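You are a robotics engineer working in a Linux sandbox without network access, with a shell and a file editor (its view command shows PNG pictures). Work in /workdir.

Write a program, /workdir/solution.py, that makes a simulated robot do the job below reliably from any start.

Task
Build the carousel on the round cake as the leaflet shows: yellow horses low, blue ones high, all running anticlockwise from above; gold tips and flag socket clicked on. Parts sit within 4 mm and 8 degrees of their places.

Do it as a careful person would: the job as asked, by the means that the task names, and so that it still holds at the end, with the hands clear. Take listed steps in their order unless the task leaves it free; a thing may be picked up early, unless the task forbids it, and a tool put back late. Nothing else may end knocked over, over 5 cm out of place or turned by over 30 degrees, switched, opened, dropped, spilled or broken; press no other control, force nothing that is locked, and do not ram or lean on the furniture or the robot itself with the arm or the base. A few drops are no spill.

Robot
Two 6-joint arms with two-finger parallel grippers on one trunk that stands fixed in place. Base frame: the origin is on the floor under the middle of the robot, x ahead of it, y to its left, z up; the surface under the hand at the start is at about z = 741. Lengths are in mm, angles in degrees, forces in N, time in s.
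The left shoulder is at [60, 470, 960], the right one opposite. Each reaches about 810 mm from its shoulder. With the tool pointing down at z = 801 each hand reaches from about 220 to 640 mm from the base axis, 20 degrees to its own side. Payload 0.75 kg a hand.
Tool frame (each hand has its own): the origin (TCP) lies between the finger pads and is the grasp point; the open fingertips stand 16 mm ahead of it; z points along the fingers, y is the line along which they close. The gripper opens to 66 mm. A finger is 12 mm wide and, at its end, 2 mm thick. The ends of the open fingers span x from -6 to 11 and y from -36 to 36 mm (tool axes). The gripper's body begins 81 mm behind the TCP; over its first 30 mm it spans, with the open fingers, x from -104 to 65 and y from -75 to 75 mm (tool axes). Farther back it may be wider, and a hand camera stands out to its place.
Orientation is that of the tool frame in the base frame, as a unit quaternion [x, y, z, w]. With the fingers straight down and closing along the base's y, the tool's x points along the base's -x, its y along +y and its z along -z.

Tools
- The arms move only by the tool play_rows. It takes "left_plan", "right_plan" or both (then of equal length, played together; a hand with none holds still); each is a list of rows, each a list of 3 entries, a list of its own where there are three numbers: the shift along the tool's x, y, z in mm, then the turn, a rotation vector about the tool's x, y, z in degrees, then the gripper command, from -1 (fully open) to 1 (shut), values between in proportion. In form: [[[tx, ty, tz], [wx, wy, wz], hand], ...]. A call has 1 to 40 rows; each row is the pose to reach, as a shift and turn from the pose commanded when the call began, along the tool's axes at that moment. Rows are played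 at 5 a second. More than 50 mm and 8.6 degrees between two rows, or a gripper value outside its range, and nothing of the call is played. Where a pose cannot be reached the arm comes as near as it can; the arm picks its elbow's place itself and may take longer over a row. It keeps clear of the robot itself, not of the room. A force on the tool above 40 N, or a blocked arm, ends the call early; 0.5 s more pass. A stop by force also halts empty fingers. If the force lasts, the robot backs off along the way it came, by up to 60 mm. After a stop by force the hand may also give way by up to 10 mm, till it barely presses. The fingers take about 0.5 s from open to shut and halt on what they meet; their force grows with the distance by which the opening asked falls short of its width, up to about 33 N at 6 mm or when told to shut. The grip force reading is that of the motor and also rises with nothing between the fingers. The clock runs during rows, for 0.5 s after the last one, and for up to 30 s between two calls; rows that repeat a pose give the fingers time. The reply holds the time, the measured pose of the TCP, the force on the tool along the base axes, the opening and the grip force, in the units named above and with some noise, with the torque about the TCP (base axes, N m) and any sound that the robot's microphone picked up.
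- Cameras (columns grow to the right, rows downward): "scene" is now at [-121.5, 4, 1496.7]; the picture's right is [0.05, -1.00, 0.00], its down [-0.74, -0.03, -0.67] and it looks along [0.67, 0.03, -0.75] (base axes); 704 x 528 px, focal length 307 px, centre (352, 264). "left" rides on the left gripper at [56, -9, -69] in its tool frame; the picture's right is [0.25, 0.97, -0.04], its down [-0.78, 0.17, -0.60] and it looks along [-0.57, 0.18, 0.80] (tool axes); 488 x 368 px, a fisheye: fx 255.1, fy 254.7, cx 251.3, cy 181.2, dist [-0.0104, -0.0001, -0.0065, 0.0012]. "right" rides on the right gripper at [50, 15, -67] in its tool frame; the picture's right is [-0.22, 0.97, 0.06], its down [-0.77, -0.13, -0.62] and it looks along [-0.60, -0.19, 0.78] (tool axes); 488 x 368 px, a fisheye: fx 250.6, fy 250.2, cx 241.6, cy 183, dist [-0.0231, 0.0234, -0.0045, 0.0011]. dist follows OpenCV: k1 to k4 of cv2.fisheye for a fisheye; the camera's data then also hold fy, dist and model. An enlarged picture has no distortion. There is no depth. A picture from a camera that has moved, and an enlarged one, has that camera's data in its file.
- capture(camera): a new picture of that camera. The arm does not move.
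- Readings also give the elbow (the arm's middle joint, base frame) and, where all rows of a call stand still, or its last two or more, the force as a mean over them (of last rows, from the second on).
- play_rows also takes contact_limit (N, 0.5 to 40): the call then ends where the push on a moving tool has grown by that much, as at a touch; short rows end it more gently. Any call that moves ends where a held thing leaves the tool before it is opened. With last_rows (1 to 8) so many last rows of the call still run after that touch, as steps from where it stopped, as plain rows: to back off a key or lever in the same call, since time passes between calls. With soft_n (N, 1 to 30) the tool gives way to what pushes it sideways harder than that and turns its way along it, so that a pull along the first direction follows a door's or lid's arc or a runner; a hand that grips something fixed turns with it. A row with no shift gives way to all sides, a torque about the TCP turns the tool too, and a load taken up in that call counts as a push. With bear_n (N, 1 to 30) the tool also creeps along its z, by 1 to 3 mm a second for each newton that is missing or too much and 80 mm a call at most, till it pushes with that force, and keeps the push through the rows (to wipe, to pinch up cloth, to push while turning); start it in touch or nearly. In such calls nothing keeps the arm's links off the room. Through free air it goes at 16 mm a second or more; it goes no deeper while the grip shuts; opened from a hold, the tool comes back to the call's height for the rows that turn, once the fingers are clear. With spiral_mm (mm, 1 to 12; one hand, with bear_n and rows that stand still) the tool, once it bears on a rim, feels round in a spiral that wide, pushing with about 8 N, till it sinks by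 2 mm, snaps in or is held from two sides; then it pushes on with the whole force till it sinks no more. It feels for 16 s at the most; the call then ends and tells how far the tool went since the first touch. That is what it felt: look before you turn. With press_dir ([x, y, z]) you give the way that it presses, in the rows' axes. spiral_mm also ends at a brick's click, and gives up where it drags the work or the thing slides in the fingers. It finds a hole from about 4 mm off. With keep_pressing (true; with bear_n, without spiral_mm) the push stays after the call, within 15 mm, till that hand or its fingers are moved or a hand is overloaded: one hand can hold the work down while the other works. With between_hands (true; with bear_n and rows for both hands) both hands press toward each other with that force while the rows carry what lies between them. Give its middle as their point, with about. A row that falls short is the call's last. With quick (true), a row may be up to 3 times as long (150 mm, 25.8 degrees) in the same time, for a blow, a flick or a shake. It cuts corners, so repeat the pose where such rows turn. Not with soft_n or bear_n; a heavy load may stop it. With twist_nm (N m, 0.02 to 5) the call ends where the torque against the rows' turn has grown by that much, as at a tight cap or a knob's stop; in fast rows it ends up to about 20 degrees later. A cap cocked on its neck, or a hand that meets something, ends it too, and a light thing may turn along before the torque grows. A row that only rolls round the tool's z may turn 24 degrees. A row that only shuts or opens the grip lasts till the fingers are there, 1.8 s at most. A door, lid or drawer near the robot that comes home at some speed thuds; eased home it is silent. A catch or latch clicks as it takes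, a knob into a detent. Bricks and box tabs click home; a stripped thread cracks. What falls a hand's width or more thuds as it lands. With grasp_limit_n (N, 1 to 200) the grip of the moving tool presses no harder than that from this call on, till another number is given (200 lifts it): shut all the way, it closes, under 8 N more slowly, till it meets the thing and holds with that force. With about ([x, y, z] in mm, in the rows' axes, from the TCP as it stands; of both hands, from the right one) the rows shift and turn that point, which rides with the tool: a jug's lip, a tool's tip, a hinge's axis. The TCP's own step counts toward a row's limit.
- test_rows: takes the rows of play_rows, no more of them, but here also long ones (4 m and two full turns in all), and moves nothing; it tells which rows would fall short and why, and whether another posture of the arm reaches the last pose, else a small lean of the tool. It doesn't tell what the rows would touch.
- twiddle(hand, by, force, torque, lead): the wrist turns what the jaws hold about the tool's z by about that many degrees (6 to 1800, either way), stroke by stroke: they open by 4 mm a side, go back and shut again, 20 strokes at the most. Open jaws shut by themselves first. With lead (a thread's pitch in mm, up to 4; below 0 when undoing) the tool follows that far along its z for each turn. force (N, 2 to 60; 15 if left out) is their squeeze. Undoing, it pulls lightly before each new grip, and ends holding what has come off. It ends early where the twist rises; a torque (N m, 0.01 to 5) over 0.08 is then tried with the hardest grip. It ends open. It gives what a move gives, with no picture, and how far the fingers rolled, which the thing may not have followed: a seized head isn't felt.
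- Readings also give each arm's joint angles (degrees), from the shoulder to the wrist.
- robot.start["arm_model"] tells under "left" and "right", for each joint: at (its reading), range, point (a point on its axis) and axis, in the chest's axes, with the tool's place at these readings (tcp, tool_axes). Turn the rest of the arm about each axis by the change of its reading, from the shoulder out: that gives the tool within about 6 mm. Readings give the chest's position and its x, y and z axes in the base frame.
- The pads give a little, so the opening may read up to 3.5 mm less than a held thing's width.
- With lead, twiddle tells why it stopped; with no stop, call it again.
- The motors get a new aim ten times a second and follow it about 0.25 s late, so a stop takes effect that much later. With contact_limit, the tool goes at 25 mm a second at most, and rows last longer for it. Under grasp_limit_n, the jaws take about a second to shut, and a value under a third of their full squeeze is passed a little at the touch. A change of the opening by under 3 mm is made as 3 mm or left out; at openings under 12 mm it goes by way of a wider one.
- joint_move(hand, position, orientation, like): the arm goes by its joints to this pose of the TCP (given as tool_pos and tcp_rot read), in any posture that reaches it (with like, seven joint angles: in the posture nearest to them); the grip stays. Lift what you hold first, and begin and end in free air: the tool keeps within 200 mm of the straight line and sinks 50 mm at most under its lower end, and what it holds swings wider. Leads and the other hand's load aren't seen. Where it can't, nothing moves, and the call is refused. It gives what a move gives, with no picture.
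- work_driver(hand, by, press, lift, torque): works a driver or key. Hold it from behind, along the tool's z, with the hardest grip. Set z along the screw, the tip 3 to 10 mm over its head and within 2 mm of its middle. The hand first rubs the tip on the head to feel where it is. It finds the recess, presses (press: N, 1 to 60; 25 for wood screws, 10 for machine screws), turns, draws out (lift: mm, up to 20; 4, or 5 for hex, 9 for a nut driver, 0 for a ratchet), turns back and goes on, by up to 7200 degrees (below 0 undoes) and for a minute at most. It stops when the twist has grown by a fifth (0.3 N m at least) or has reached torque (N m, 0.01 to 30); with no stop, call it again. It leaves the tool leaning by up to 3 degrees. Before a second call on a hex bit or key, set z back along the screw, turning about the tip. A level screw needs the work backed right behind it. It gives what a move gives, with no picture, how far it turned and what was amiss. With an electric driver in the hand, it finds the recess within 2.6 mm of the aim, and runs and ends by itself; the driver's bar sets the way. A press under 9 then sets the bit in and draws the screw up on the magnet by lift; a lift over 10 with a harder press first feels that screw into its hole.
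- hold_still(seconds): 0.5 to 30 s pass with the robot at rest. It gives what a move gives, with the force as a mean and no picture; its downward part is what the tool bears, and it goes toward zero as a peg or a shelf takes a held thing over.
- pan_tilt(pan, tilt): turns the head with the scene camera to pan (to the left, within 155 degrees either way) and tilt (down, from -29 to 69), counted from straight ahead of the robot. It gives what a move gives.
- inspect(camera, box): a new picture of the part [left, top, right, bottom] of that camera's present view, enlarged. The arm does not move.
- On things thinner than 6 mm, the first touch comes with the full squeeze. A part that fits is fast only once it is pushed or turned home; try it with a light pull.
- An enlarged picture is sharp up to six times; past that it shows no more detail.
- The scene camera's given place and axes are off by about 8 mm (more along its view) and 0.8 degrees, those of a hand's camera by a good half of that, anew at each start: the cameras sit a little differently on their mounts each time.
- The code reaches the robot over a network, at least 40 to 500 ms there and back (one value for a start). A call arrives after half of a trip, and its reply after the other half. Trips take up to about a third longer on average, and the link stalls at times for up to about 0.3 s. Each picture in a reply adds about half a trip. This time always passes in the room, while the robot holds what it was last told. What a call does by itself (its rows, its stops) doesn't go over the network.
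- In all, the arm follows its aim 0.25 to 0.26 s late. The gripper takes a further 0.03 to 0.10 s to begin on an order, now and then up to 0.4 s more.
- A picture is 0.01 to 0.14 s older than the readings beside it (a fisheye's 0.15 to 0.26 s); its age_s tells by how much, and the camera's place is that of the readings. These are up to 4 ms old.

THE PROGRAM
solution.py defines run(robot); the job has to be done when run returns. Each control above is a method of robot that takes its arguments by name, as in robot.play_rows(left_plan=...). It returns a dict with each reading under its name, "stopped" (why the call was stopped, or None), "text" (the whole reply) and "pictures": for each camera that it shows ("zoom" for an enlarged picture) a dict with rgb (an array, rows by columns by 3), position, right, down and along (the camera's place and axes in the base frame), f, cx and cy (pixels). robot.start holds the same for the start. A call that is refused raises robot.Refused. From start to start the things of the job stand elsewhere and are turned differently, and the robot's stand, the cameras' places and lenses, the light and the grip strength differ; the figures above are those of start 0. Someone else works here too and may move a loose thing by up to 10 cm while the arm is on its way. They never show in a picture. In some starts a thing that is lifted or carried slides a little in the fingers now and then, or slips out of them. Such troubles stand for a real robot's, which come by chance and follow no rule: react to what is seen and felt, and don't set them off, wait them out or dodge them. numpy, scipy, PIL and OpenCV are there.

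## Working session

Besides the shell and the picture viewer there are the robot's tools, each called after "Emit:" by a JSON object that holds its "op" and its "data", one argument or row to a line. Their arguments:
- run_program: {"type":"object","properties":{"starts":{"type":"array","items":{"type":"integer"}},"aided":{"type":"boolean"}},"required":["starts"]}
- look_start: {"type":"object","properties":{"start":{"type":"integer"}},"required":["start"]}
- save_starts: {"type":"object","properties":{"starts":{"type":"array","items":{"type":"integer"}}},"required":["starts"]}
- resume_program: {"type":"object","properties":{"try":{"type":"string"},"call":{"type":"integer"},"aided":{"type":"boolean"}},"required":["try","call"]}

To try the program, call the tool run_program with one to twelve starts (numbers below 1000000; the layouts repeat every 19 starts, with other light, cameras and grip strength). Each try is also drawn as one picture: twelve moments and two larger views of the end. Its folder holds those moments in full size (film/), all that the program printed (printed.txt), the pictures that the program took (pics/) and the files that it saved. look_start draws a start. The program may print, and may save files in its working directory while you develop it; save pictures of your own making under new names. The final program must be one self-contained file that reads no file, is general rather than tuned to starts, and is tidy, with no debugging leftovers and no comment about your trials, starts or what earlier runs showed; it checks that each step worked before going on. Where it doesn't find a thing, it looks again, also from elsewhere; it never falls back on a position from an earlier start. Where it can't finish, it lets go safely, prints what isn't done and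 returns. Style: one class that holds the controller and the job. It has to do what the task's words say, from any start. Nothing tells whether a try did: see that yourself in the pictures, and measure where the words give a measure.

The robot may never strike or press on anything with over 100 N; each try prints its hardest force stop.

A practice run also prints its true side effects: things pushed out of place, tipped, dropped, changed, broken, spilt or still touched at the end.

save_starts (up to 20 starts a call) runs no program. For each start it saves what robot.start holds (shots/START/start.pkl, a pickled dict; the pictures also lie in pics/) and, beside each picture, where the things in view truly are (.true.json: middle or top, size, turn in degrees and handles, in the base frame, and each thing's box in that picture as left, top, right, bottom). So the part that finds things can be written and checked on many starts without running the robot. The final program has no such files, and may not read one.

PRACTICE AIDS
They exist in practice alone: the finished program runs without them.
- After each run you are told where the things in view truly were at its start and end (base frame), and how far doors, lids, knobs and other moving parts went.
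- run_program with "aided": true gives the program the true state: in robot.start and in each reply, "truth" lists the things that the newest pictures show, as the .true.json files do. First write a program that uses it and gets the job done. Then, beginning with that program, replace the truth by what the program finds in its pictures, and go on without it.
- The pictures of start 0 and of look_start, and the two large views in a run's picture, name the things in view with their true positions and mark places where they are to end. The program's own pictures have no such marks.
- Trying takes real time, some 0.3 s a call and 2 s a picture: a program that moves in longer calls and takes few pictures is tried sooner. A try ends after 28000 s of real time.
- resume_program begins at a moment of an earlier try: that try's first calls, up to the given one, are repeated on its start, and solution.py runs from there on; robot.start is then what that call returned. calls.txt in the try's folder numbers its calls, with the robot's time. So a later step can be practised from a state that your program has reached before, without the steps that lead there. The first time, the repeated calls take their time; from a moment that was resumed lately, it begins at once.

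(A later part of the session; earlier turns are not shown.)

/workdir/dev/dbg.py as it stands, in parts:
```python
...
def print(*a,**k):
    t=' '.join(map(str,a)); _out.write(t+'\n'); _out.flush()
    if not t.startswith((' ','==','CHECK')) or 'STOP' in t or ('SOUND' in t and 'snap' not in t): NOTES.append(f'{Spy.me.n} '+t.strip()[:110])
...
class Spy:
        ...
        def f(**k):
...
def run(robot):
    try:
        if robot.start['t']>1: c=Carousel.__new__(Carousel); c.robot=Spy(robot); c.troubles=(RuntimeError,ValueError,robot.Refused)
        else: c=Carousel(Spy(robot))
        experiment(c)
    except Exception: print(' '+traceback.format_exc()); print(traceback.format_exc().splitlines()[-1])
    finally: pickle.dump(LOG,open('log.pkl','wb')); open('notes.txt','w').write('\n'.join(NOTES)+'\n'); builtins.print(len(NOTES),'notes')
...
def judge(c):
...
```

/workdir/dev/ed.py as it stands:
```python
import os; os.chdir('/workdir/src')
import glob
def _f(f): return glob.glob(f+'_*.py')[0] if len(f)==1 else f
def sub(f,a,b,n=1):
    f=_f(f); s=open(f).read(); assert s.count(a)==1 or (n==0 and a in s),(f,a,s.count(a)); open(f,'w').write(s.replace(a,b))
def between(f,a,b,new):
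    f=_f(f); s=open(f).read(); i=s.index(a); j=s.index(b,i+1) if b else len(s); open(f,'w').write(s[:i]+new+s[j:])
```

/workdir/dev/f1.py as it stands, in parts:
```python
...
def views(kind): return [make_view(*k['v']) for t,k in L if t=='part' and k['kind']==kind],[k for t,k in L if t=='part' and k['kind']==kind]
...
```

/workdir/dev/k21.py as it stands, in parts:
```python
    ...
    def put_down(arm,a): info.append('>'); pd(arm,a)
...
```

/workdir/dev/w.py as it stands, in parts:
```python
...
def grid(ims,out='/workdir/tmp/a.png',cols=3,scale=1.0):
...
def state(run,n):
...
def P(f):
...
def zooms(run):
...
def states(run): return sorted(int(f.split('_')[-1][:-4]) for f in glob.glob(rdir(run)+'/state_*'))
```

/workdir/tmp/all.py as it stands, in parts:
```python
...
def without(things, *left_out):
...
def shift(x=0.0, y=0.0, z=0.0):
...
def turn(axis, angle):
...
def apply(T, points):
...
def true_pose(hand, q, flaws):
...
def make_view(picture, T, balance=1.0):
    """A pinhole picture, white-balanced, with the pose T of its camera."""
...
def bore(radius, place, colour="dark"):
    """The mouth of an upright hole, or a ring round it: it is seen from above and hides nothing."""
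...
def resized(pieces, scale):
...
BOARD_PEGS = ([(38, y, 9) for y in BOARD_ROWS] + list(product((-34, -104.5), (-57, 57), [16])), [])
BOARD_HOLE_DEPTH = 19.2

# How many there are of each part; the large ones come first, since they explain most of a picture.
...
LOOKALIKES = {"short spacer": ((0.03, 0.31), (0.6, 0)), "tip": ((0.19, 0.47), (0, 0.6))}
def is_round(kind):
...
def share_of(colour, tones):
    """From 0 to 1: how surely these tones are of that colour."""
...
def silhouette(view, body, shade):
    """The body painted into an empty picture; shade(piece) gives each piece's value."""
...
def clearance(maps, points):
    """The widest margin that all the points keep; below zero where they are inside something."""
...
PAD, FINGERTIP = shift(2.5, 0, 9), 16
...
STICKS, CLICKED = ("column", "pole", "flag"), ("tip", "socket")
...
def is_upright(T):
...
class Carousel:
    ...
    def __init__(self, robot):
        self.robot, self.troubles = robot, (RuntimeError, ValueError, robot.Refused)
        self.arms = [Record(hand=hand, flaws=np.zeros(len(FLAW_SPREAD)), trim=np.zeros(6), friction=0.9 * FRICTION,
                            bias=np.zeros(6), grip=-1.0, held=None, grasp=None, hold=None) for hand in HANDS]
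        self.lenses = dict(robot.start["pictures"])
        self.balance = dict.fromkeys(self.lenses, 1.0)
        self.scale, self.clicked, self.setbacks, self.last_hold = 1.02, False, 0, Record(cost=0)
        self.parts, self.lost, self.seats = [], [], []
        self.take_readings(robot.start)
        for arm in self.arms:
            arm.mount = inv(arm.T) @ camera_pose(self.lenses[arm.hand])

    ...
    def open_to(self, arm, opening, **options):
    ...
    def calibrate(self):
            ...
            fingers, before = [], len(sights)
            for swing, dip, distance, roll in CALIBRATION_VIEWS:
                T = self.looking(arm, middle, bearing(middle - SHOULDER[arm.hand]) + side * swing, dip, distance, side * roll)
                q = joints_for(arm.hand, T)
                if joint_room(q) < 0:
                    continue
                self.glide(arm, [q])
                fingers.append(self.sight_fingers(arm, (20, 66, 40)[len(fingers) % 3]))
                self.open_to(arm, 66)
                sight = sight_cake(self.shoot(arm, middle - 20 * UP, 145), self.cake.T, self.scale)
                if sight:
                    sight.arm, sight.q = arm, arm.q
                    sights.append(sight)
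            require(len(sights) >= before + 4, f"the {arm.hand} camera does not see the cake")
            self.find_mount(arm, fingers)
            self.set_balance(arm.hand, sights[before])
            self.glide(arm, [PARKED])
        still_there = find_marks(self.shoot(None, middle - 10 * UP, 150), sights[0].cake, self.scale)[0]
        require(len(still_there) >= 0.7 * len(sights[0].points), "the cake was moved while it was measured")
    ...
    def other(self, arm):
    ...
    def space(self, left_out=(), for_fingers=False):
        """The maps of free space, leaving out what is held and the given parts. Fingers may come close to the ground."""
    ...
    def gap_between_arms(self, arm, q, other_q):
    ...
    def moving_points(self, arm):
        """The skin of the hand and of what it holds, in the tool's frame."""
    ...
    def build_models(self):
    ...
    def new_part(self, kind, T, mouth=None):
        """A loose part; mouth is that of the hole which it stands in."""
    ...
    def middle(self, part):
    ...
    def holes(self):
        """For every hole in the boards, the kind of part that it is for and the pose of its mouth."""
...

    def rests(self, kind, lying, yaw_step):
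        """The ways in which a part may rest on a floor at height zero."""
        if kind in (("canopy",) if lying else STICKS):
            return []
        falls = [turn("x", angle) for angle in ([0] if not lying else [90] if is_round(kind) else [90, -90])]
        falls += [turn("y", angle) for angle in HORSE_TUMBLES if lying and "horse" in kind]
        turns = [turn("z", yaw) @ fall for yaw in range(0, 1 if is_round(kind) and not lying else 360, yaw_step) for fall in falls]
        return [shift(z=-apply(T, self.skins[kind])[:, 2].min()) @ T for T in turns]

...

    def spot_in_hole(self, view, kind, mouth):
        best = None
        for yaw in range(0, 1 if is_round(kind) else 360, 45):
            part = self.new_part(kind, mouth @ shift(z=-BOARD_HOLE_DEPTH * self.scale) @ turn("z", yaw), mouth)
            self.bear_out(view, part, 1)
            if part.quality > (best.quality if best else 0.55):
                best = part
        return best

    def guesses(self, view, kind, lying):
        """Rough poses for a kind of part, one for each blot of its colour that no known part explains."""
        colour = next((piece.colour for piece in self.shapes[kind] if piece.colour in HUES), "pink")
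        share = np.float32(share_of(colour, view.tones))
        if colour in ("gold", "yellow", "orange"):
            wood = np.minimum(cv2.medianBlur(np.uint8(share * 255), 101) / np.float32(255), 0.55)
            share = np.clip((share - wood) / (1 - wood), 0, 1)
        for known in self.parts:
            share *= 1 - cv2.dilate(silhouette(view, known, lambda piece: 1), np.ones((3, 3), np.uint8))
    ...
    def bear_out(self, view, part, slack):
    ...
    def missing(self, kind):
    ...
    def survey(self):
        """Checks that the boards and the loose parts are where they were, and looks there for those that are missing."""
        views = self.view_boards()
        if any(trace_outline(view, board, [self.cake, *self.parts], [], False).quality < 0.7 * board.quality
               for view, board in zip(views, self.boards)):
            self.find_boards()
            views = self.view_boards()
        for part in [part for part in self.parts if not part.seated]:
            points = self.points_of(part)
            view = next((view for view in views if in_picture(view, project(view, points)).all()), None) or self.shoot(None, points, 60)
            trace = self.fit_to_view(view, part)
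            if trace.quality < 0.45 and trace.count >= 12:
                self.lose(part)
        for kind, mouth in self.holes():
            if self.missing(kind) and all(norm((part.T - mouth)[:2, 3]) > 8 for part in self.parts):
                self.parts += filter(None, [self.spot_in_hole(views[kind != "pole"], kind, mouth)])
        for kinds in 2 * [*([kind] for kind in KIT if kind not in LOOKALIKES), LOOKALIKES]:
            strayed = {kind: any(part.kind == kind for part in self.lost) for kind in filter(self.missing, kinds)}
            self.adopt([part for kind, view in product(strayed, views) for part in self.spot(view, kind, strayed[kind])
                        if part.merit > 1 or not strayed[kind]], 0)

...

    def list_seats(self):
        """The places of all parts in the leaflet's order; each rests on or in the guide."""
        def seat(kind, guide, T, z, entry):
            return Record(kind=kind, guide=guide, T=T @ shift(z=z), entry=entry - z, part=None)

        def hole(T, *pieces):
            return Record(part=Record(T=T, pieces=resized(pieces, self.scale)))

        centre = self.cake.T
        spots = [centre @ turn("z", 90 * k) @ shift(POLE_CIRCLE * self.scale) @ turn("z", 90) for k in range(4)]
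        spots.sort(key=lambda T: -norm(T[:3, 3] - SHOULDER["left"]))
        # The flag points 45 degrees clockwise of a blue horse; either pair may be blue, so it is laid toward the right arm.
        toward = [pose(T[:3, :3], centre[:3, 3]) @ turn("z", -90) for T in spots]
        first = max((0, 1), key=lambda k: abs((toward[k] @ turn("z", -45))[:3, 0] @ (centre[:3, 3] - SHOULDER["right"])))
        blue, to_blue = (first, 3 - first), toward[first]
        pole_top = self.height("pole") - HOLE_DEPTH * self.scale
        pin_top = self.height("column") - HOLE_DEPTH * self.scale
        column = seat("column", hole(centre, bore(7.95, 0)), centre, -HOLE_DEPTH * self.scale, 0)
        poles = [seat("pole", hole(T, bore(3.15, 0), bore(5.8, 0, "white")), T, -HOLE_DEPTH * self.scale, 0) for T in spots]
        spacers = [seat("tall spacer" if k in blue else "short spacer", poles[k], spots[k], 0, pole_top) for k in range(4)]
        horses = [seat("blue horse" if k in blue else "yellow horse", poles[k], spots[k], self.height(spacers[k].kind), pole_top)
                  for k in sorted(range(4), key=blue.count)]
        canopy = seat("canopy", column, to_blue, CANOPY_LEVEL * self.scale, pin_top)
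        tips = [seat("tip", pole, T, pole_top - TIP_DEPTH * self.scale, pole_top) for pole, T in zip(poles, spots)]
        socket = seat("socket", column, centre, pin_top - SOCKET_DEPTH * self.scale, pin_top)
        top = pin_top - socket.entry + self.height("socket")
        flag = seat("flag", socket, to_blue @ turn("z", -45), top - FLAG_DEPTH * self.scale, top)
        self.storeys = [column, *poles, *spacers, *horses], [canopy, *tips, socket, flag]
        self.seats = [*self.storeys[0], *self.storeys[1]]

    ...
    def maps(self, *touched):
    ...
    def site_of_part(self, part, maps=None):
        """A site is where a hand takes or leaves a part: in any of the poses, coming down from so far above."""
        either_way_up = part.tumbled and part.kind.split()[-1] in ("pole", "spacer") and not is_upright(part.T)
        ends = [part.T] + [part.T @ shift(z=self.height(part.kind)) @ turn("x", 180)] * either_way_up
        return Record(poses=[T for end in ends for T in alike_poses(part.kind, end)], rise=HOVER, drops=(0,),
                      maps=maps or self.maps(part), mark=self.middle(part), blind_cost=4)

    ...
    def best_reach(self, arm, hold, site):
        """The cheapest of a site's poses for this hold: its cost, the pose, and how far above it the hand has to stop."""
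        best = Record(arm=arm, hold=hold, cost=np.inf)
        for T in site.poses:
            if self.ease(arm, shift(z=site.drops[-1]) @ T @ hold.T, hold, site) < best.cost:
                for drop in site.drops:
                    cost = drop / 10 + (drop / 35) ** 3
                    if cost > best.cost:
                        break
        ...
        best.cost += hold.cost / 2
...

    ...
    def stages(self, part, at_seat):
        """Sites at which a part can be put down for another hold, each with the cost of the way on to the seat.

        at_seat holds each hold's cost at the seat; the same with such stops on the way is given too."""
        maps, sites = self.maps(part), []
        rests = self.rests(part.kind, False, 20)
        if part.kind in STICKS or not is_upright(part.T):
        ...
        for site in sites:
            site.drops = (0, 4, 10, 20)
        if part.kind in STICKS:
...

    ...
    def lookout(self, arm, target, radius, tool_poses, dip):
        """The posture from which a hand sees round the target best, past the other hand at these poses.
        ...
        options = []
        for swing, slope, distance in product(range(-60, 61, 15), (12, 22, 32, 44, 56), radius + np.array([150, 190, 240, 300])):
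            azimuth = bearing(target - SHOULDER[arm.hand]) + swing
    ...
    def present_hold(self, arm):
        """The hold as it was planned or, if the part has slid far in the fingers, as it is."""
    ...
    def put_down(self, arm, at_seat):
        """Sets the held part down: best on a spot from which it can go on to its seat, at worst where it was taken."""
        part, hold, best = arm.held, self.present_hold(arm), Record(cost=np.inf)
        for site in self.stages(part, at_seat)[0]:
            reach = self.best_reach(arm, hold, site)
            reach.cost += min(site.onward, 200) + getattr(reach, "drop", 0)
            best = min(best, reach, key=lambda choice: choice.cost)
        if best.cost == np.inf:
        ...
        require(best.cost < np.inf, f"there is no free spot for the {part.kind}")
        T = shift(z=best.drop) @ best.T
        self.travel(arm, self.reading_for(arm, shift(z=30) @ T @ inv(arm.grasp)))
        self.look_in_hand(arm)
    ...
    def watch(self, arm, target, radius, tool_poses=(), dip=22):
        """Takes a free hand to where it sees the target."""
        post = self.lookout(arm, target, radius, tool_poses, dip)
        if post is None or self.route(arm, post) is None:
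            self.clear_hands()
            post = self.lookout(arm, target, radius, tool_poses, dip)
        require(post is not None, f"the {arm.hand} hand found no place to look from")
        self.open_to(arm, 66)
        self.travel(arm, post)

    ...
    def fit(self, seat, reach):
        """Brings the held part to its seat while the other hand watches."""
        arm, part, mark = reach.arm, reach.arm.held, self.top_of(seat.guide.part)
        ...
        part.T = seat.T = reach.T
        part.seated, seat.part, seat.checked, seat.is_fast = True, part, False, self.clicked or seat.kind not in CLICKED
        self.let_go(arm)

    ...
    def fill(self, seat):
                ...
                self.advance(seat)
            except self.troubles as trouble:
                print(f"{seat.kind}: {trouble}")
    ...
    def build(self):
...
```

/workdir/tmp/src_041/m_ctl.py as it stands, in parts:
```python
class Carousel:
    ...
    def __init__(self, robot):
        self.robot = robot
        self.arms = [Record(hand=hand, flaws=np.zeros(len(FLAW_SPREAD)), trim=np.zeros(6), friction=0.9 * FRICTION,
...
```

View /workdir/tmp/a.png

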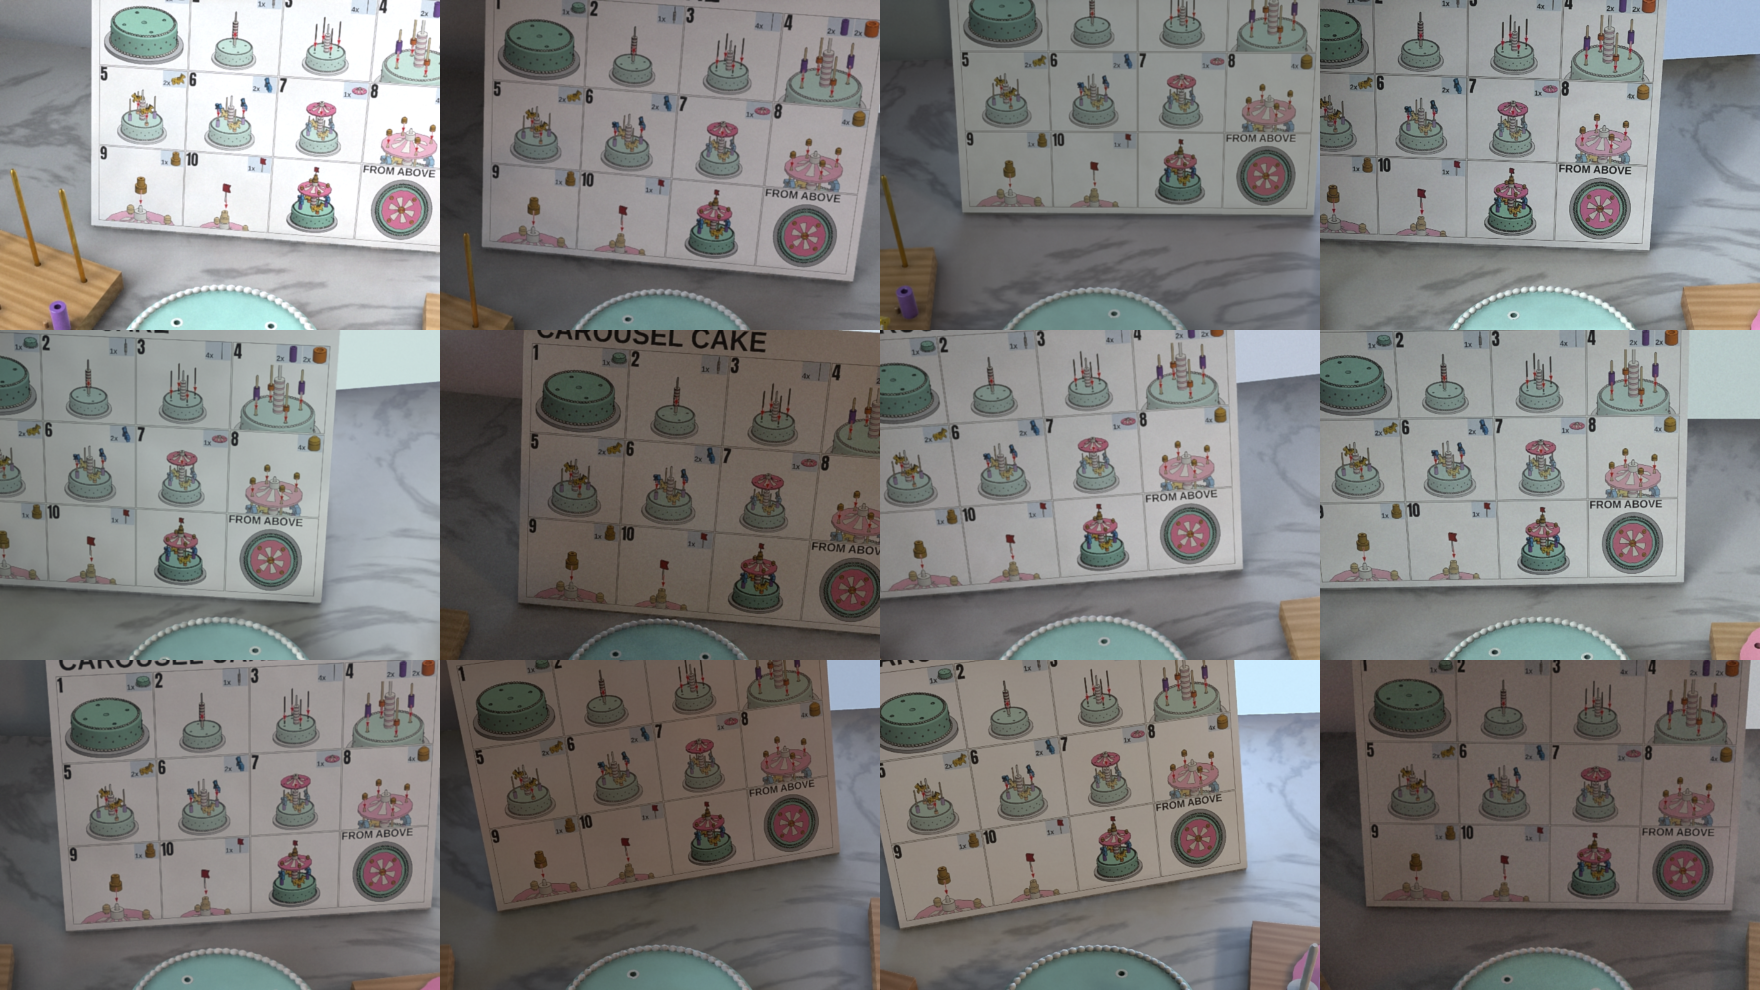

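```bash
cd /workdir; for d in runs/04[12]_*; do echo $d $(awk '/^==/{k=$3" "$4} /  down/{printf "%s | ",k}' $d/debug.txt) $(grep '^==.*flag' $d/debug.txt | cut -d' ' -f4-8); done; cat dev/k21.py; cat dev/xf.py
```

```text
runs/041_start59 yellow horse | right cost 1.6 tilt 44
runs/041_start62 yellow horse | tip right | right cost 1.6 tilt 50
runs/041_start63 tall spacer | short spacer | blue horse | blue horse | right cost 1.6 tilt 44
runs/041_start70 short spacer | yellow horse | right cost 1.6 tilt 44
runs/041_start71 tall spacer | short spacer | blue horse | flag right | right cost 16.2 tilt -60 left cost 17.2 tilt -75
runs/041_start72 tall spacer | blue horse | blue horse | tip right | right cost 2.4 tilt 66
runs/041_start73 blue horse | right cost 1.6 tilt 44
runs/041_start74 right cost 2.2 tilt 38
runs/041_start75 short spacer | yellow horse | yellow horse | flag right | right cost 18.4 tilt -45 right cost 18.6 tilt -45 right cost 19.5 tilt -45 right cost 19.6 tilt -45 left cost 15.2 tilt -75
runs/041_start76 blue horse | right cost 2.0 tilt 60
runs/041_start77 short spacer | yellow horse | flag right | right cost 16.1 tilt -60 left cost 17.9 tilt 90
runs/041_start78 flag right | right cost 18.6 tilt -45 left cost 20.1 tilt 90
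runs/042_start79 tall spacer | blue horse | right cost 1.8 tilt 44
runs/042_start80 tall spacer | blue horse | blue horse | right cost 1.8 tilt 44
runs/042_start81 yellow horse |
runs/042_start82 tall spacer | short spacer | blue horse | blue horse | right cost 1.6 tilt 44
runs/042_start83 yellow horse | tip right | right cost 1.7 tilt 50
runs/042_start84 tall spacer |
runs/042_start85 right cost 1.7 tilt 50
runs/042_start86 tall spacer | yellow horse | blue horse | right cost 1.9 tilt 60
runs/042_start87 pole left |
runs/042_start88 blue horse | blue horse | right cost 1.6 tilt 44
runs/042_start89 short spacer | short spacer |
runs/042_start90 tall spacer | short spacer | blue horse | right cost 1.6 tilt 44
# dry run of the planner with a shifted cake: k21.py half dx dy
from w import *
import w
import builtins
print=builtins.print
def dry(c):
    out=[]
    def glide(arm,way):
        arm.q=way[-1]; arm.command=arm.q.copy(); arm.T=true_pose(arm.hand,arm.q,arm.flaws)
        if arm.held: arm.held.T=arm.T@arm.grasp
    def step(arm,T,**k): glide(arm,[c.reading_for(arm,T)])
    def park(arm): glide(arm,[PARKED]); arm.command=PARKED
    def open_to(arm,o,**k): arm.opening=o or arm.hold.width-1.6
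    def insert(seat,reach,end): c.carry_to(reach.arm,end); info.append('%s%.0f%s%s'%(reach.arm.hand[0],reach.cost,'d%d'%reach.drop if reach.drop>20 else '','B'*int(reach.blind)))
    pd=c.put_down
    def put_down(arm,a): info.append('>'); pd(arm,a)
    c.glide,c.step,c.park,c.open_to,c.insert,c.put_down=glide,step,park,open_to,insert,put_down
    c.survey=c.follow_cake=lambda:None; c.look_at_part=c.observe=lambda *a:None; c.look_in_hand=lambda a:True
    c.check_seat=lambda s:setattr(s,'checked',True)
    def search(kind): raise RuntimeError('search')
    c.search=search
    for seat in c.seats:
        info=[]; msgs=[]; w.print=lambda t:(msgs.append(t),require(len(msgs)<3 and 'no hand can' not in t,'x'))
        try: c.fill(seat)
        except RuntimeError:
            info.append('FAIL'); p=c.loose(seat.kind)[0]; p.T=seat.T; p.seated=True; seat.part=p
            for a in c.arms: a.held=None; park(a)
        c.map_ground()
        s=''.join(info)
        if msgs or len(s)>2: out.append(seat.kind.split()[-1][:3]+':'+s+(' [%s x%d]'%(msgs[0].split(': ')[1],len(msgs)) if msgs else ''))
    return out
runs={}
for d in sorted(glob.glob('/workdir/runs/0[234]*_start*')):
    run=d.split('/')[-1]
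    if len(states(run))>20 and run!='040_start63': runs[int(run.split('start')[1])%19]=run
for s in eval(sys.argv[1]):
  for d in eval(sys.argv[2]):
    run=runs[s]; c=state(run,states(run)[1]); c0=state(run,states(run)[0]); t=time.time()
    for a in c.arms: a.held=None; a.bias=np.zeros(6); a.q=PARKED; a.command=PARKED; a.T=true_pose(a.hand,a.q,a.flaws)
    for p in c.parts: p.tumbled=p.askew=False
    c.robot=Record(Refused=KeyError); c.last_hold=Record(cost=0); parts=c.parts; c.build_models(); col=c.seats[0].part
    col.seated=False; col.T=[m for k,m in c.holes() if k=='column'][0]@shift(z=-BOARD_HOLE_DEPTH*c.scale)
    c.cake.T=shift(*d)@c.cake.T; c.map_ground(); c.list_seats()
    miss={k:c.missing(k) for k in KIT if c.missing(k)}
    print(s,d,c.cake.T[:2,3].round(),miss or '',' '.join(dry(c)),'%.0fs'%(time.time()-t),flush=True)
def experiment(c):
    force=int(round(abs(c.robot.start['left_tool_pos'][0]+c.robot.start['right_tool_pos'][1])*10))%3==0
    if force:
        print('FORCED flag hand-over')
        sos,br=Carousel.site_of_seat,Carousel.best_reach
        def s2(c,seat): s=sos(c,seat); s.flag=seat.kind=='flag'; return s
        def b2(c,arm,hold,site):
            if getattr(site,'flag',0) and arm.hand=='right': return Record(arm=arm,hold=hold,cost=np.inf)
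            return br(c,arm,hold,site)
        Carousel.site_of_seat,Carousel.best_reach=s2,b2
    c.build(); judge(c); print('DONE',sum(bool(s.part) for s in c.seats),c.reply['t'])
```

```bash
cd /workdir/dev; cat > e1.py <<'F'
from ed import *
sub('c','''BOARD_HOLE_DEPTH = 19.2
''','''BOARD_HOLE_DEPTH, BOARD_HOLE_RADII = 19.2, {"pole": 3.25, "column": 8.05, "flag": 2.1}
''')
sub('o','''    def rests(self''','''    def empty_holes(self, kind):
        parts = without(self.parts, *(arm.held for arm in self.arms))
        return [mouth for owner, mouth in self.holes() if owner == kind and all(norm((part.T - mouth)[:2, 3]) > 8 for part in parts)]

    def stands(self, kind, mouth):
        """A part in a hole of a board, turned in various ways."""
        return [self.new_part(kind, mouth @ shift(z=-BOARD_HOLE_DEPTH * self.scale) @ turn("z", yaw), mouth)
                for yaw in range(0, 1 if is_round(kind) else 360, 45)]

    def rests(self''')
between('o','    def spot_in_hole','    def guesses','''    def spot_in_hole(self, view, kind, mouth):
        parts = self.stands(kind, mouth)
        for part in parts:
            self.bear_out(view, part, 1)
        best = max(parts, key=lambda part: part.quality)
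        return [best] if best.quality > 0.55 else []

''')
sub('o','''        for kind, mouth in self.holes():
            if self.missing(kind) and all(norm((part.T - mouth)[:2, 3]) > 8 for part in self.parts):
                self.parts += filter(None, [self.spot_in_hole(views[kind != "pole"], kind, mouth)])
''','''        for kind in STICKS:
            for mouth in self.empty_holes(kind):
                if self.missing(kind):
                    self.parts += self.spot_in_hole(views[kind != "pole"], kind, mouth)
''')
sub('p','''    def list_seats(self):
        """The places of all parts in the leaflet's order; each rests on or in the guide."""
        def seat(kind, guide, T, z, entry):
            return Record(kind=kind, guide=guide, T=T @ shift(z=z), entry=entry - z, part=None)

        def hole(T, *pieces):
            return Record(part=Record(T=T, pieces=resized(pieces, self.scale)))

''','''    def hole(self, mouth, *pieces):
        """A hole as the guide of a seat."""
        return Record(part=Record(T=mouth, pieces=resized(pieces, self.scale)))

    def list_seats(self):
        """The places of all parts in the leaflet's order; each rests on or in the guide."""
        def seat(kind, guide, T, z, entry):
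            return Record(kind=kind, guide=guide, T=T @ shift(z=z), entry=entry - z, part=None, mouth=None)

''')
sub('p','seat("column", hole(','seat("column", self.hole(')
sub('p','seat("pole", hole(','seat("pole", self.hole(')
sub('p','mark=self.middle(part), blind_cost=4)','mark=self.middle(part), blind_cost=4, mouth=part.mouth)')
sub('p','''        maps, sites = self.maps(part), []
''','''        maps = self.maps(part)
        sites = [self.site_of_part(stand, maps) for mouth in self.empty_holes(part.kind) for stand in self.stands(part.kind, mouth)]
''')
sub('p','site.drops = (0, 4, 10, 20)','site.drops = (0, 4, 10, 20) if site.mouth is None else (0, 4, 8)')
sub('p','[150, 190, 240, 300]','[150, 190, 240, 300, 380, 480]')
sub('q','''        part, hold, best = arm.held, self.present_hold(arm), Record(cost=np.inf)
        for site in self.stages(part, at_seat)[0]:
            reach = self.best_reach(arm, hold, site)
            reach.cost += min(site.onward, 200) + getattr(reach, "drop", 0)
''','''        part, hold, best = arm.held, self.present_hold(arm), Record(cost=np.inf)
        for site in self.stages(part, at_seat)[0]:
            reach = self.best_reach(arm, hold, site)
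            reach.cost += min(site.onward, 200) + reach.drop
''')
sub('p','best = Record(arm=arm, hold=hold, cost=np.inf)','best = Record(arm=arm, hold=hold, site=site, cost=np.inf, drop=0)')
sub('q','''        T = shift(z=best.drop) @ best.T
''','''        mouth = best.site.mouth
        if mouth is not None:
            self.fit(Record(kind=part.kind, guide=self.hole(mouth, bore(BOARD_HOLE_RADII[part.kind], 0)), T=best.T, mouth=mouth), best)
            return
        T = shift(z=best.drop) @ best.T
''')
sub('q','''        part.seated, seat.part, seat.checked, seat.is_fast = True, part, False, self.clicked or seat.kind not in CLICKED
''','''        part.seated, part.mouth = seat.mouth is None, seat.mouth
        seat.part, seat.checked, seat.is_fast = part, False, self.clicked or seat.kind not in CLICKED
''')
sub('q','"""Brings the held part to its seat while the other hand watches."""','"""Brings the held part to a seat, on the cake or in a board, while the other hand watches."""')
sub('q','except self.troubles as','except Exception as',0)
sub('m','self.robot, self.troubles = robot, (RuntimeError, ValueError, robot.Refused)','self.robot = robot')
sub('../dev/dbg.py','; c.troubles=(RuntimeError,ValueError,robot.Refused)','')
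sub('../dev/dbg.py','''    t=' '.join(map(str,a)); _out.write''','''    t=' '.join(map(str,a)); e=__import__('sys').exc_info()[1]
    if e is not None and not isinstance(e,RuntimeError) and not t.startswith(' '): _out.write(' '+traceback.format_exc()); t='BUG '+t
    _out.write''')
F
python e1.py; cd /workdir/dev
cat > xa.py <<'F'
def experiment(c):
    c.build(); judge(c); print('DONE',sum(bool(s.part) for s in c.seats),c.reply['t'])
F
cat w.py | head -40; cat ../src/e_room.py
```

```text
import os; os.environ["OMP_NUM_THREADS"]=os.environ["OPENBLAS_NUM_THREADS"]="1"
import sys,glob,pickle,cv2,time
from PIL import Image
_s=''.join(open(f).read() for f in sorted(glob.glob('/workdir/src/[a-y]_*.py'))); open('/workdir/tmp/all.py','w').write(_s); exec(compile(_s,'/workdir/tmp/all.py','exec'))
if os.path.exists('/workdir/tmp/a.png') and not os.environ.get('KEEP'):
    try: os.remove('/workdir/tmp/a.png')
    except OSError: pass
np.set_printoptions(precision=2,suppress=True,linewidth=200)
def load(run): return pickle.load(open(sorted(glob.glob(f'/workdir/runs/{run}/log.pkl'))[-1],'rb'))
def old(s): return load(('009' if s<29 else '010')+f'_start{s}')
def pic(r): return list(r['pictures'].values())[0]
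def thing(r,name): return [t for t in r['truth'] if name in t['name']]
def grid(ims,out='/workdir/tmp/a.png',cols=3,scale=1.0):
    ims=[Image.fromarray(np.uint8(np.clip(i,0,255))).convert('RGB') for i in ims]
    w=max(i.width for i in ims);h=max(i.height for i in ims)
    M=Image.new('RGB',(w*cols,h*((len(ims)+cols-1)//cols)))
    for k,i in enumerate(ims): M.paste(i,((k%cols)*w,(k//cols)*h))
    if scale!=1: M=M.resize((int(M.width*scale),int(M.height*scale)),Image.LANCZOS)
    M.save(out)
def qread(r,h):
    q=np.delete(r[h+'_joint angles'],2)*JOINT_SIGN[h]
    T=pose(Rotation.from_quat(r[h+'_tcp_rot']).as_matrix(),r[h+'_tool_pos'])
    W=np.array([1/.3]*3+[1/.07]*3); J=jacobian(h,q)*W[:,None]
    return q+np.linalg.solve(J.T@J+np.eye(6)/.035**2,J.T@(W*difference(T,tool_pose(h,q))))
def draw(view,traces,k=1,gain=None):
    im=view.rgb*(gain or 150/np.percentile(view.rgb,80)); im=cv2.resize(np.uint8(np.clip(im,0,255)),None,fx=k,fy=k,interpolation=cv2.INTER_CUBIC)
    for t in traces:
        if t.view is not view or not len(t.points): continue
        px=project(view,apply(t.body.T,t.points))
        for p,w in zip(px,getattr(t,'weights',np.zeros(len(px)))): cv2.circle(im,tuple(np.int32(((p+.5)*k-.5)*8)),6,(0,255,0) if w>.5 else (255,0,0),-1,cv2.LINE_AA,3)
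    return im
def sdist(view,T,pieces,px,Tc=None):
    ds=[]
    for p in pieces:
        c=project(view,apply(T,p.points),Tc); l=cv2.convexHull(c.astype(np.float32),returnPoints=False)[:,0]
        n=unit((c[np.roll(l,-1)]-c[l])[:,::-1]*[1,-1]); ds.append((px@n.T-np.sum(n*c[l],1)).max(1))
    return np.min(ds,0)
def edge_px(t):
    px=project(t.view,apply(t.body.T,t.points)); return (px-misfit_of(t)[:,None]*t.normals)[t.weights>.5]
def plot(series,w=1400,h=170,tick=.5):

# ---------------------------------------------------------------- free space, as a map of heights

CELL, MAP_CORNER, MAP_SIZE = 1.5, np.array([-60.0, -800.0]), np.array([680, 1070])
MARGINS = (0, 1.5, 3, 4.5, 6, 9, 13.5)
ARM_GAP = 50


def skin(pieces, spacing):
    """Points spread over the surface of the pieces."""
    found = []
    for piece in pieces:
        if piece.planes is not None:
            for triangle in piece.points[ConvexHull(piece.points).simplices]:
                n = int(1.5 * norm(triangle - triangle[[1, 2, 0]], axis=1).max() / spacing) + 1
                found.append(np.array([(i, j, n - i - j) for i in range(n + 1) for j in range(n + 1 - i)]) / n @ triangle)
    points = np.concatenate([piece.points for piece in pieces] + found)
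    return points[np.unique(np.floor(points / spacing), axis=0, return_index=True)[1]]


def cells_of(points):
    return np.clip(np.rint((points[..., :2] - MAP_CORNER) / CELL).astype(int), 0, MAP_SIZE - 1)


def height_map(bodies, ground):
    """The ground's heights with the bodies standing on it."""
    heights = np.array(np.broadcast_to(ground, MAP_SIZE), np.float32, order="C")
    for body in bodies:
        for piece in body.pieces:
            if piece.planes is None:
                continue
            cells = cells_of(apply(body.T, piece.points))
            window = tuple(slice(low, high + 1) for low, high in zip(cells.min(0), cells.max(0)))
            x, y = (index * CELL + corner for index, corner in zip(np.ogrid[window], MAP_CORNER))
            bottom, top = -np.inf, np.inf
            for a, b, c, d in piece.planes @ inv(body.T):
                if c < 0:
                    bottom = np.maximum(bottom, (a * x + b * y + d) / (1e-6 - c))
                else:
                    top = np.minimum(top, -(a * x + b * y + d) / (1e-6 + c))
            heights[window] = np.maximum(heights[window], np.where(top >= bottom, top, 0))
    return heights


def with_margins(heights):
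    """One map for each of the MARGINS, with everything grown by that much."""
    discs = [np.uint8(norm(patch(margin, CELL), axis=2) <= margin + 0.3) for margin in MARGINS]
    return np.dstack([cv2.dilate(heights, disc) + margin for disc, margin in zip(discs, MARGINS)])


def clearance(maps, points):
    """The widest margin that all the points keep; below zero where they are inside something."""
    i, j = cells_of(points).T
    kept = np.sum(np.all(maps[i, j] < points[:, 2:], 0))
    return MARGINS[kept - 1] if kept else -1.0
```

```bash
cd /workdir/dev; python - <<'F'
s=open('k21.py').read()
s=s.replace("    def search(kind)","""    tk=c.take; rng=np.random.default_rng(int(c.cake.T[0,3]*100))
    def take(part,reach):
        tk(part,reach); arm=reach.arm
        if not getattr(part,'slid',0):
            part.slid=1; a=rng.choice([-1,1])*rng.uniform(7,20); d=rng.uniform(-5,5,2); info.append('(%.0f)'%a)
            arm.grasp=PAD@shift(d[0],0,d[1])@turn('y',a)@inv(PAD)@arm.grasp; part.T=arm.T@arm.grasp
    c.take=take
    def search(kind)""")
s=s.replace("info.append('%s%.0f%s%s'%(reach.arm.hand[0]","info.append('H'*(seat.mouth is not None)+'%s%.0f%s%s'%(reach.arm.hand[0]")
s=s.replace("if msgs or len(s)>2:","if msgs or '>' in s and seat.kind in (*STICKS,'canopy') or s.count('>')>2:")
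s=s.replace("def put_down(arm,a): info.append('>'); pd(arm,a)","def put_down(arm,a): info.append('>'); p=arm.held; pd(arm,a); info.append('L'*int(not is_upright(p.T)))")
s=s.replace("c.look_at_part=c.observe=lambda *a:None","c.look_at_part=c.observe=lambda *a:1")
s=s.replace("col.seated=False;","col.seated=False; col.mouth=[m for k,m in c.holes() if k=='column'][0];")
open('k34.py','w').write(s)
F
(timeout 560 python k34.py "[0,2,4,6,8,10]" "[(0,0)]" > ../tmp/o0.txt 2>&1 &) ; timeout 560 python k34.py "[1,3,5,7,9,11]" "[(0,0)]" > ../tmp/o1.txt 2>&1; sleep 5; cat ../tmp/o[01].txt
```

```text
Traceback (most recent call last):
  File "/workdir/tmp/all.py", line 2022, in fill
    self.advance(seat)
    ~~~~~~~~~~~~^^^^^^
  File "/workdir/tmp/all.py", line 1991, in advance
    self.search(seat.kind)
    ~~~~~~~~~~~^^^^^^^^^^^
  File "/workdir/dev/k34.py", line 27, in search
    def search(kind): raise RuntimeError('search')
                      ^^^^^^^^^^^^^^^^^^^^^^^^^^^^
RuntimeError: search

During handling of the above exception, another exception occurred:

Traceback (most recent call last):
  File "/workdir/dev/k34.py", line 31, in dry
    try: c.fill(seat)
         ~~~~~~^^^^^^
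  File "/workdir/tmp/all.py", line 2024, in fill
    print(f"{seat.kind}: {trouble}")
    ~~~~~^^^^^^^^^^^^^^^^^^^^^^^^^^^
  File "/workdir/dev/k34.py", line 30, in <lambda>
    info=[]; msgs=[]; w.print=lambda t:(msgs.append(t),require(len(msgs)<3 and 'no hand can' not in t,'x'))
                                                       ~~~~~~~^^^^^^^^^^^^^^^^^^^^^^^^^^^^^^^^^^^^^^^^^^^^
  File "/workdir/tmp/all.py", line 17, in require
    raise RuntimeError(trouble)
RuntimeError: x

During handling of the above exception, another exception occurred:

Traceback (most recent call last):
  File "/workdir/dev/k34.py", line 52, in <module>
    print(s,d,c.cake.T[:2,3].round(),miss or '',' '.join(dry(c)),'%.0fs'%(time.time()-t),flush=True)
                                                         ~~~^^^
  File "/workdir/dev/k34.py", line 33, in dry
    info.append('FAIL'); p=c.loose(seat.kind)[0]; p.T=seat.T; p.seated=True; seat.part=p
                           ~~~~~~~~~~~~~~~~~~^^^
IndexError: list index out of range
```

```bash
cd /workdir/dev; ls -la ../tmp/o[01].txt; sed -i "s/and run!='040_start63':/and run!='040_start63' and not run.startswith(('041','042')):/" k34.py k21.py; python - <<'F'
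s=open('k34.py').read()
s=s.replace("        s=''.join(info)\n","        s=''.join(info)\n        if len(sys.argv)>3: print(seat.kind,s,msgs,'%.0f'%time.process_time(),flush=True)\n")
open('k34.py','w').write(s)
F
timeout 300 python k34.py "[0]" "[(0,0)]" 1
```

```text
-rw-r--r-- 1 agent agent    0 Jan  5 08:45 ../tmp/o0.txt
-rw-r--r-- 1 agent agent 1631 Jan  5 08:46 ../tmp/o1.txt
column (8)r2 [] 3
pole (-16)l2 [] 9
pole (18)l2 [] 15
pole (-17)l2 [] 19
pole (12)l1 [] 22
tall spacer (-11)l17d66 [] 25
short spacer (7)l2 [] 28
short spacer (8)l2 [] 31
tall spacer (10)l2 [] 33
yellow horse (-15)>l3 [] 45
yellow horse (7)l5d24 [] 46
blue horse (10)>r3 [] 61
blue horse (15)l2 [] 63
canopy (-18)>l2 [] 70
tip (-16)>(-8)r4 [] 83
tip (8)l3 [] 107
tip (11)r5 [] 110
tip l2 [] 115
socket (-19)>l2 [] 125
flag (8)r2 [] 127
0 (0, 0) [490.  93.]  can:(-18)>l2 127s
```

```bash
cd /workdir/dev; pkill -f k34.py; python k34.py "range(2,19,2)" "[(0,0)]" > ../tmp/o0.txt 2>&1 & cd /workdir/dev; python k34.py "range(1,19,2)" "[(0,0)]" > ../tmp/o1.txt 2>&1; wait; cat ../tmp/o[01].txt
```

```text
Still running in the background as job /tmp/bash_jobs.1000/aa9e354c56df (pid 14744).
```

```bash
cd /workdir/dev; cat ../tmp/o[01].txt | cut -c1-400
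```

```text
2 (0, 0) [393.  47.]   92s
4 (0, 0) [481. -25.]  hor:(-16)>r3 [the left arm found no free way x1] 139s
6 (0, 0) [513. -36.]  pol:(-15)>Hl25l11B 122s
8 (0, 0) [518.  -5.]  pol:(-18)>Hl24(8)l12B pol:(-19)>Hl15l2 pol:(-19)>Hl15l2 hor:(13)>r4 [the left arm found no free way x1] 166s
10 (0, 0) [503.  54.]  can:(15)>r2 tip:(-18)>l3 [the right arm found no free way x1] fla:(-12)>Hr16r2 158s
12 (0, 0) [427.  42.]   93s
14 (0, 0) [456.   4.]   116s
16 (0, 0) [443.  20.]   74s
18 (0, 0) [483. -70.]  pol:(-20)>Hl18(16)l4 pol:(-12)>Hl15l2 144s
1 (0, 0) [459. -53.]   133s
3 (0, 0) [437.  11.]  tip:(-10)>l4 [the right arm found no free way x1] 95s
5 (0, 0) [461.  76.]  can:(-14)>r2 89s
7 (0, 0) [457.  44.]  tip:(18)>l3 [the right arm found no free way x1] 115s
9 (0, 0) [446.  83.]   82s
11 (0, 0) [431. -73.]  pol:(-15)>Hl24(19)>Hl24l11B 117s
Traceback (most recent call last):
  File "/workdir/dev/k34.py", line 46, in <module>
    run=runs[s]; c=state(run,states(run)[1]); c0=state(run,states(run)[0]); t=time.time()
        ~~~~^^^
KeyError: 13
```

```bash
cd /workdir/dev; sed -i "s/and not run.startswith(('041','042')):/and run not in('041_start76','041_start77','042_start82'):/" k34.py k21.py; python - <<'F'
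s=open('k34.py').read()
s=s.replace("    c.take=take\n","""    c.take=take
    tv=c.travel
    def travel(arm,goal):
        try: tv(arm,goal)
        except RuntimeError:
            import traceback; T=true_pose(arm.hand,goal,arm.flaws); print('NOWAY',[f.name for f in traceback.extract_stack()[-4:-1]],arm.hand,arm.q,goal,T[:3,3],clearance(c.space(),apply(T,c.moving_points(arm))),c.gap_between_arms(arm,goal,c.other(arm).q),c.other(arm).q); raise
    c.travel=travel
""")
open('k34.py','w').write(s)
F
python k34.py "[3,4,13]" "[(0,0)]" > ../tmp/o0.txt 2>&1 & cd /workdir/dev; python k34.py "[7,8,15]" "[(0,0)]" > ../tmp/o1.txt 2>&1; wait; cat ../tmp/o[01].txt
```

```text
3 (0, 0) [437.  11.]   99s
4 (0, 0) [482. -24.]   147s
13 (0, 0) [442.  -9.]   110s
7 (0, 0) [457.  44.]  fla:(-15)>Hr15r2 100s
NOWAY ['advance', 'fit', 'watch'] left [  0. -35. 110.   0. 100.   0.] [-34.41   7.96 108.85 -47.33  26.67  62.75] [438.44 133.6  976.48] 13.5 41.69658118409059 [ 57.22  44.13  77.43  24.12  33.45 -39.1 ]
8 (0, 0) [518.  -5.]  pol:(-18)>Hl24(8)l12B pol:(-19)>Hl15l2 pol:(-19)>Hl15l2 hor:(13)>r4 [the left arm found no free way x1] 180s
15 (0, 0) [571.   3.]  col:(-12)>Hr15r2 can:(13)>r2 164s
```

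```bash
cd /workdir/dev; cat > e1.py <<'F'
from ed import *
sub('q','''        post = self.lookout(arm, target, radius, tool_poses, dip)
        if post is None or''','''        self.open_to(arm, 66)
        post = self.lookout(arm, target, radius, tool_poses, dip)
        if post is None or''')
sub('q','''look from")
        self.open_to(arm, 66)
''','''look from")
''')
F
python e1.py; cd /workdir/dev; cat > k35.py <<'F'
from w import *
import w
def head_views(run,c,n0,n1):
    Z=zooms(run); return [make_view(P(Z[z]),c.scene_camera,c.balance['scene']) for z in Z if n0<z<=n1 and norm(np.array(P(Z[z])['position'])-c.scene_camera[:3,3])<60]
ims=[]
for run in sys.argv[1:]:
    n=states(run)[0]; c=state(run,n); c.build_models(); [setattr(b,"quality",0.1) for b in c.boards]; vs=head_views(run,c,n,n+10)[1+run.startswith('042'):][:2]; it=iter(vs); c.shoot=lambda *a:next(it)
    ad=c.adopt
    def adopt(cands,m):
        ad(cands,m)
        for p in cands:
            if p.kind in LOOKALIKES or p.kind=='socket': print(run,'*' if any(p is q for q in c.parts) else ' ',p.kind,p.T[:3,3].round(),'like %.2f q %.2f merit %.2f red %.2f'%(p.likeness,p.quality,p.merit,np.median((v:=vs[int(p.T[1,3]<0)]).tones[silhouette(v,p,lambda q:1)>0]@[1,.2,0])))
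    c.adopt=adopt; c.survey(); v=vs[1]
    ims+=[v.rgb,np.dstack([share_of('gold',v.tones)*255]*3)]
grid(ims,cols=2,scale=.9)
F
python k35.py 035_start57 041_start76 042_start82
```

```text
035_start57 * socket [ 434. -266.  767.] like 0.85 q 1.00 merit 1.40 red 0.14
035_start57 * short spacer [466. 427. 767.] like 0.89 q 0.97 merit 1.42 red 0.31
035_start57 * short spacer [442. 382. 767.] like 0.87 q 1.00 merit 1.42 red 0.31
035_start57   short spacer [ 403. -276.  767.] like 0.61 q 0.69 merit 0.70 red 0.17
035_start57   short spacer [ 400. -239.  767.] like 0.58 q 0.63 merit 0.63 red 0.16
035_start57   short spacer [ 414. -365.  767.] like 0.56 q 0.69 merit 0.63 red 0.16
035_start57   tip [442. 383. 767.] like 0.81 q 1.00 merit 1.09 red 0.32
035_start57   tip [466. 427. 767.] like 0.80 q 0.94 merit 1.05 red 0.32
035_start57 * tip [ 403. -276.  767.] like 0.79 q 0.98 merit 1.33 red 0.17
035_start57 * tip [ 413. -365.  767.] like 0.77 q 0.89 merit 1.27 red 0.16
035_start57 * tip [ 399. -239.  767.] like 0.75 q 0.89 merit 1.25 red 0.16
041_start76 * socket [ 434. -266.  766.] like 0.88 q 1.00 merit 1.42 red 0.07
041_start76 * short spacer [465. 427. 766.] like 0.88 q 0.96 merit 1.41 red 0.45
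041_start76 * short spacer [441. 383. 766.] like 0.86 q 1.00 merit 1.41 red 0.42
041_start76   tip [442. 383. 766.] like 0.78 q 1.00 merit 0.82 red 0.43
041_start76   tip [466. 427. 766.] like 0.80 q 0.95 merit 0.76 red 0.45
041_start76 * tip [ 413. -365.  766.] like 0.85 q 0.99 merit 1.39 red 0.07
041_start76 * tip [ 403. -276.  766.] like 0.84 q 0.98 merit 1.38 red 0.07
041_start76 * tip [ 399. -239.  766.] like 0.81 q 0.96 merit 1.34 red 0.05
042_start82 * socket [ 464. -301.  757.] like 0.75 q 0.99 merit 1.29 red 0.14
042_start82   short spacer [548. 368. 757.] like 0.67 q 0.78 merit 0.88 red 0.20
042_start82   short spacer [564. 290. 757.] like 0.66 q 0.81 merit 0.88 red 0.20
042_start82 * short spacer [ 394. -293.  757.] like 0.64 q 0.77 merit 0.84 red 0.20
042_start82 * short spacer [ 433. -408.  757.] like 0.67 q 0.96 merit 0.94 red 0.19
042_start82   short spacer [ 428. -353.  757.] like 0.65 q 0.76 merit 0.83 red 0.20
042_start82   short spacer [ 403. -229.  757.] like 0.61 q 0.94 merit 0.83 red 0.17
042_start82 * tip [549. 369. 757.] like 0.81 q 1.00 merit 1.32 red 0.21
042_start82 * tip [564. 290. 757.] like 0.79 q 1.00 merit 1.29 red 0.21
042_start82   tip [ 433. -408.  757.] like 0.77 q 1.00 merit 1.32 red 0.18
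042_start82 * tip [ 403. -229.  757.] like 0.71 q 0.97 merit 1.25 red 0.16
042_start82 * tip [ 429. -353.  757.] like 0.74 q 1.00 merit 1.24 red 0.21
042_start82   tip [ 395. -293.  757.] like 0.73 q 1.00 merit 1.23 red 0.21
```

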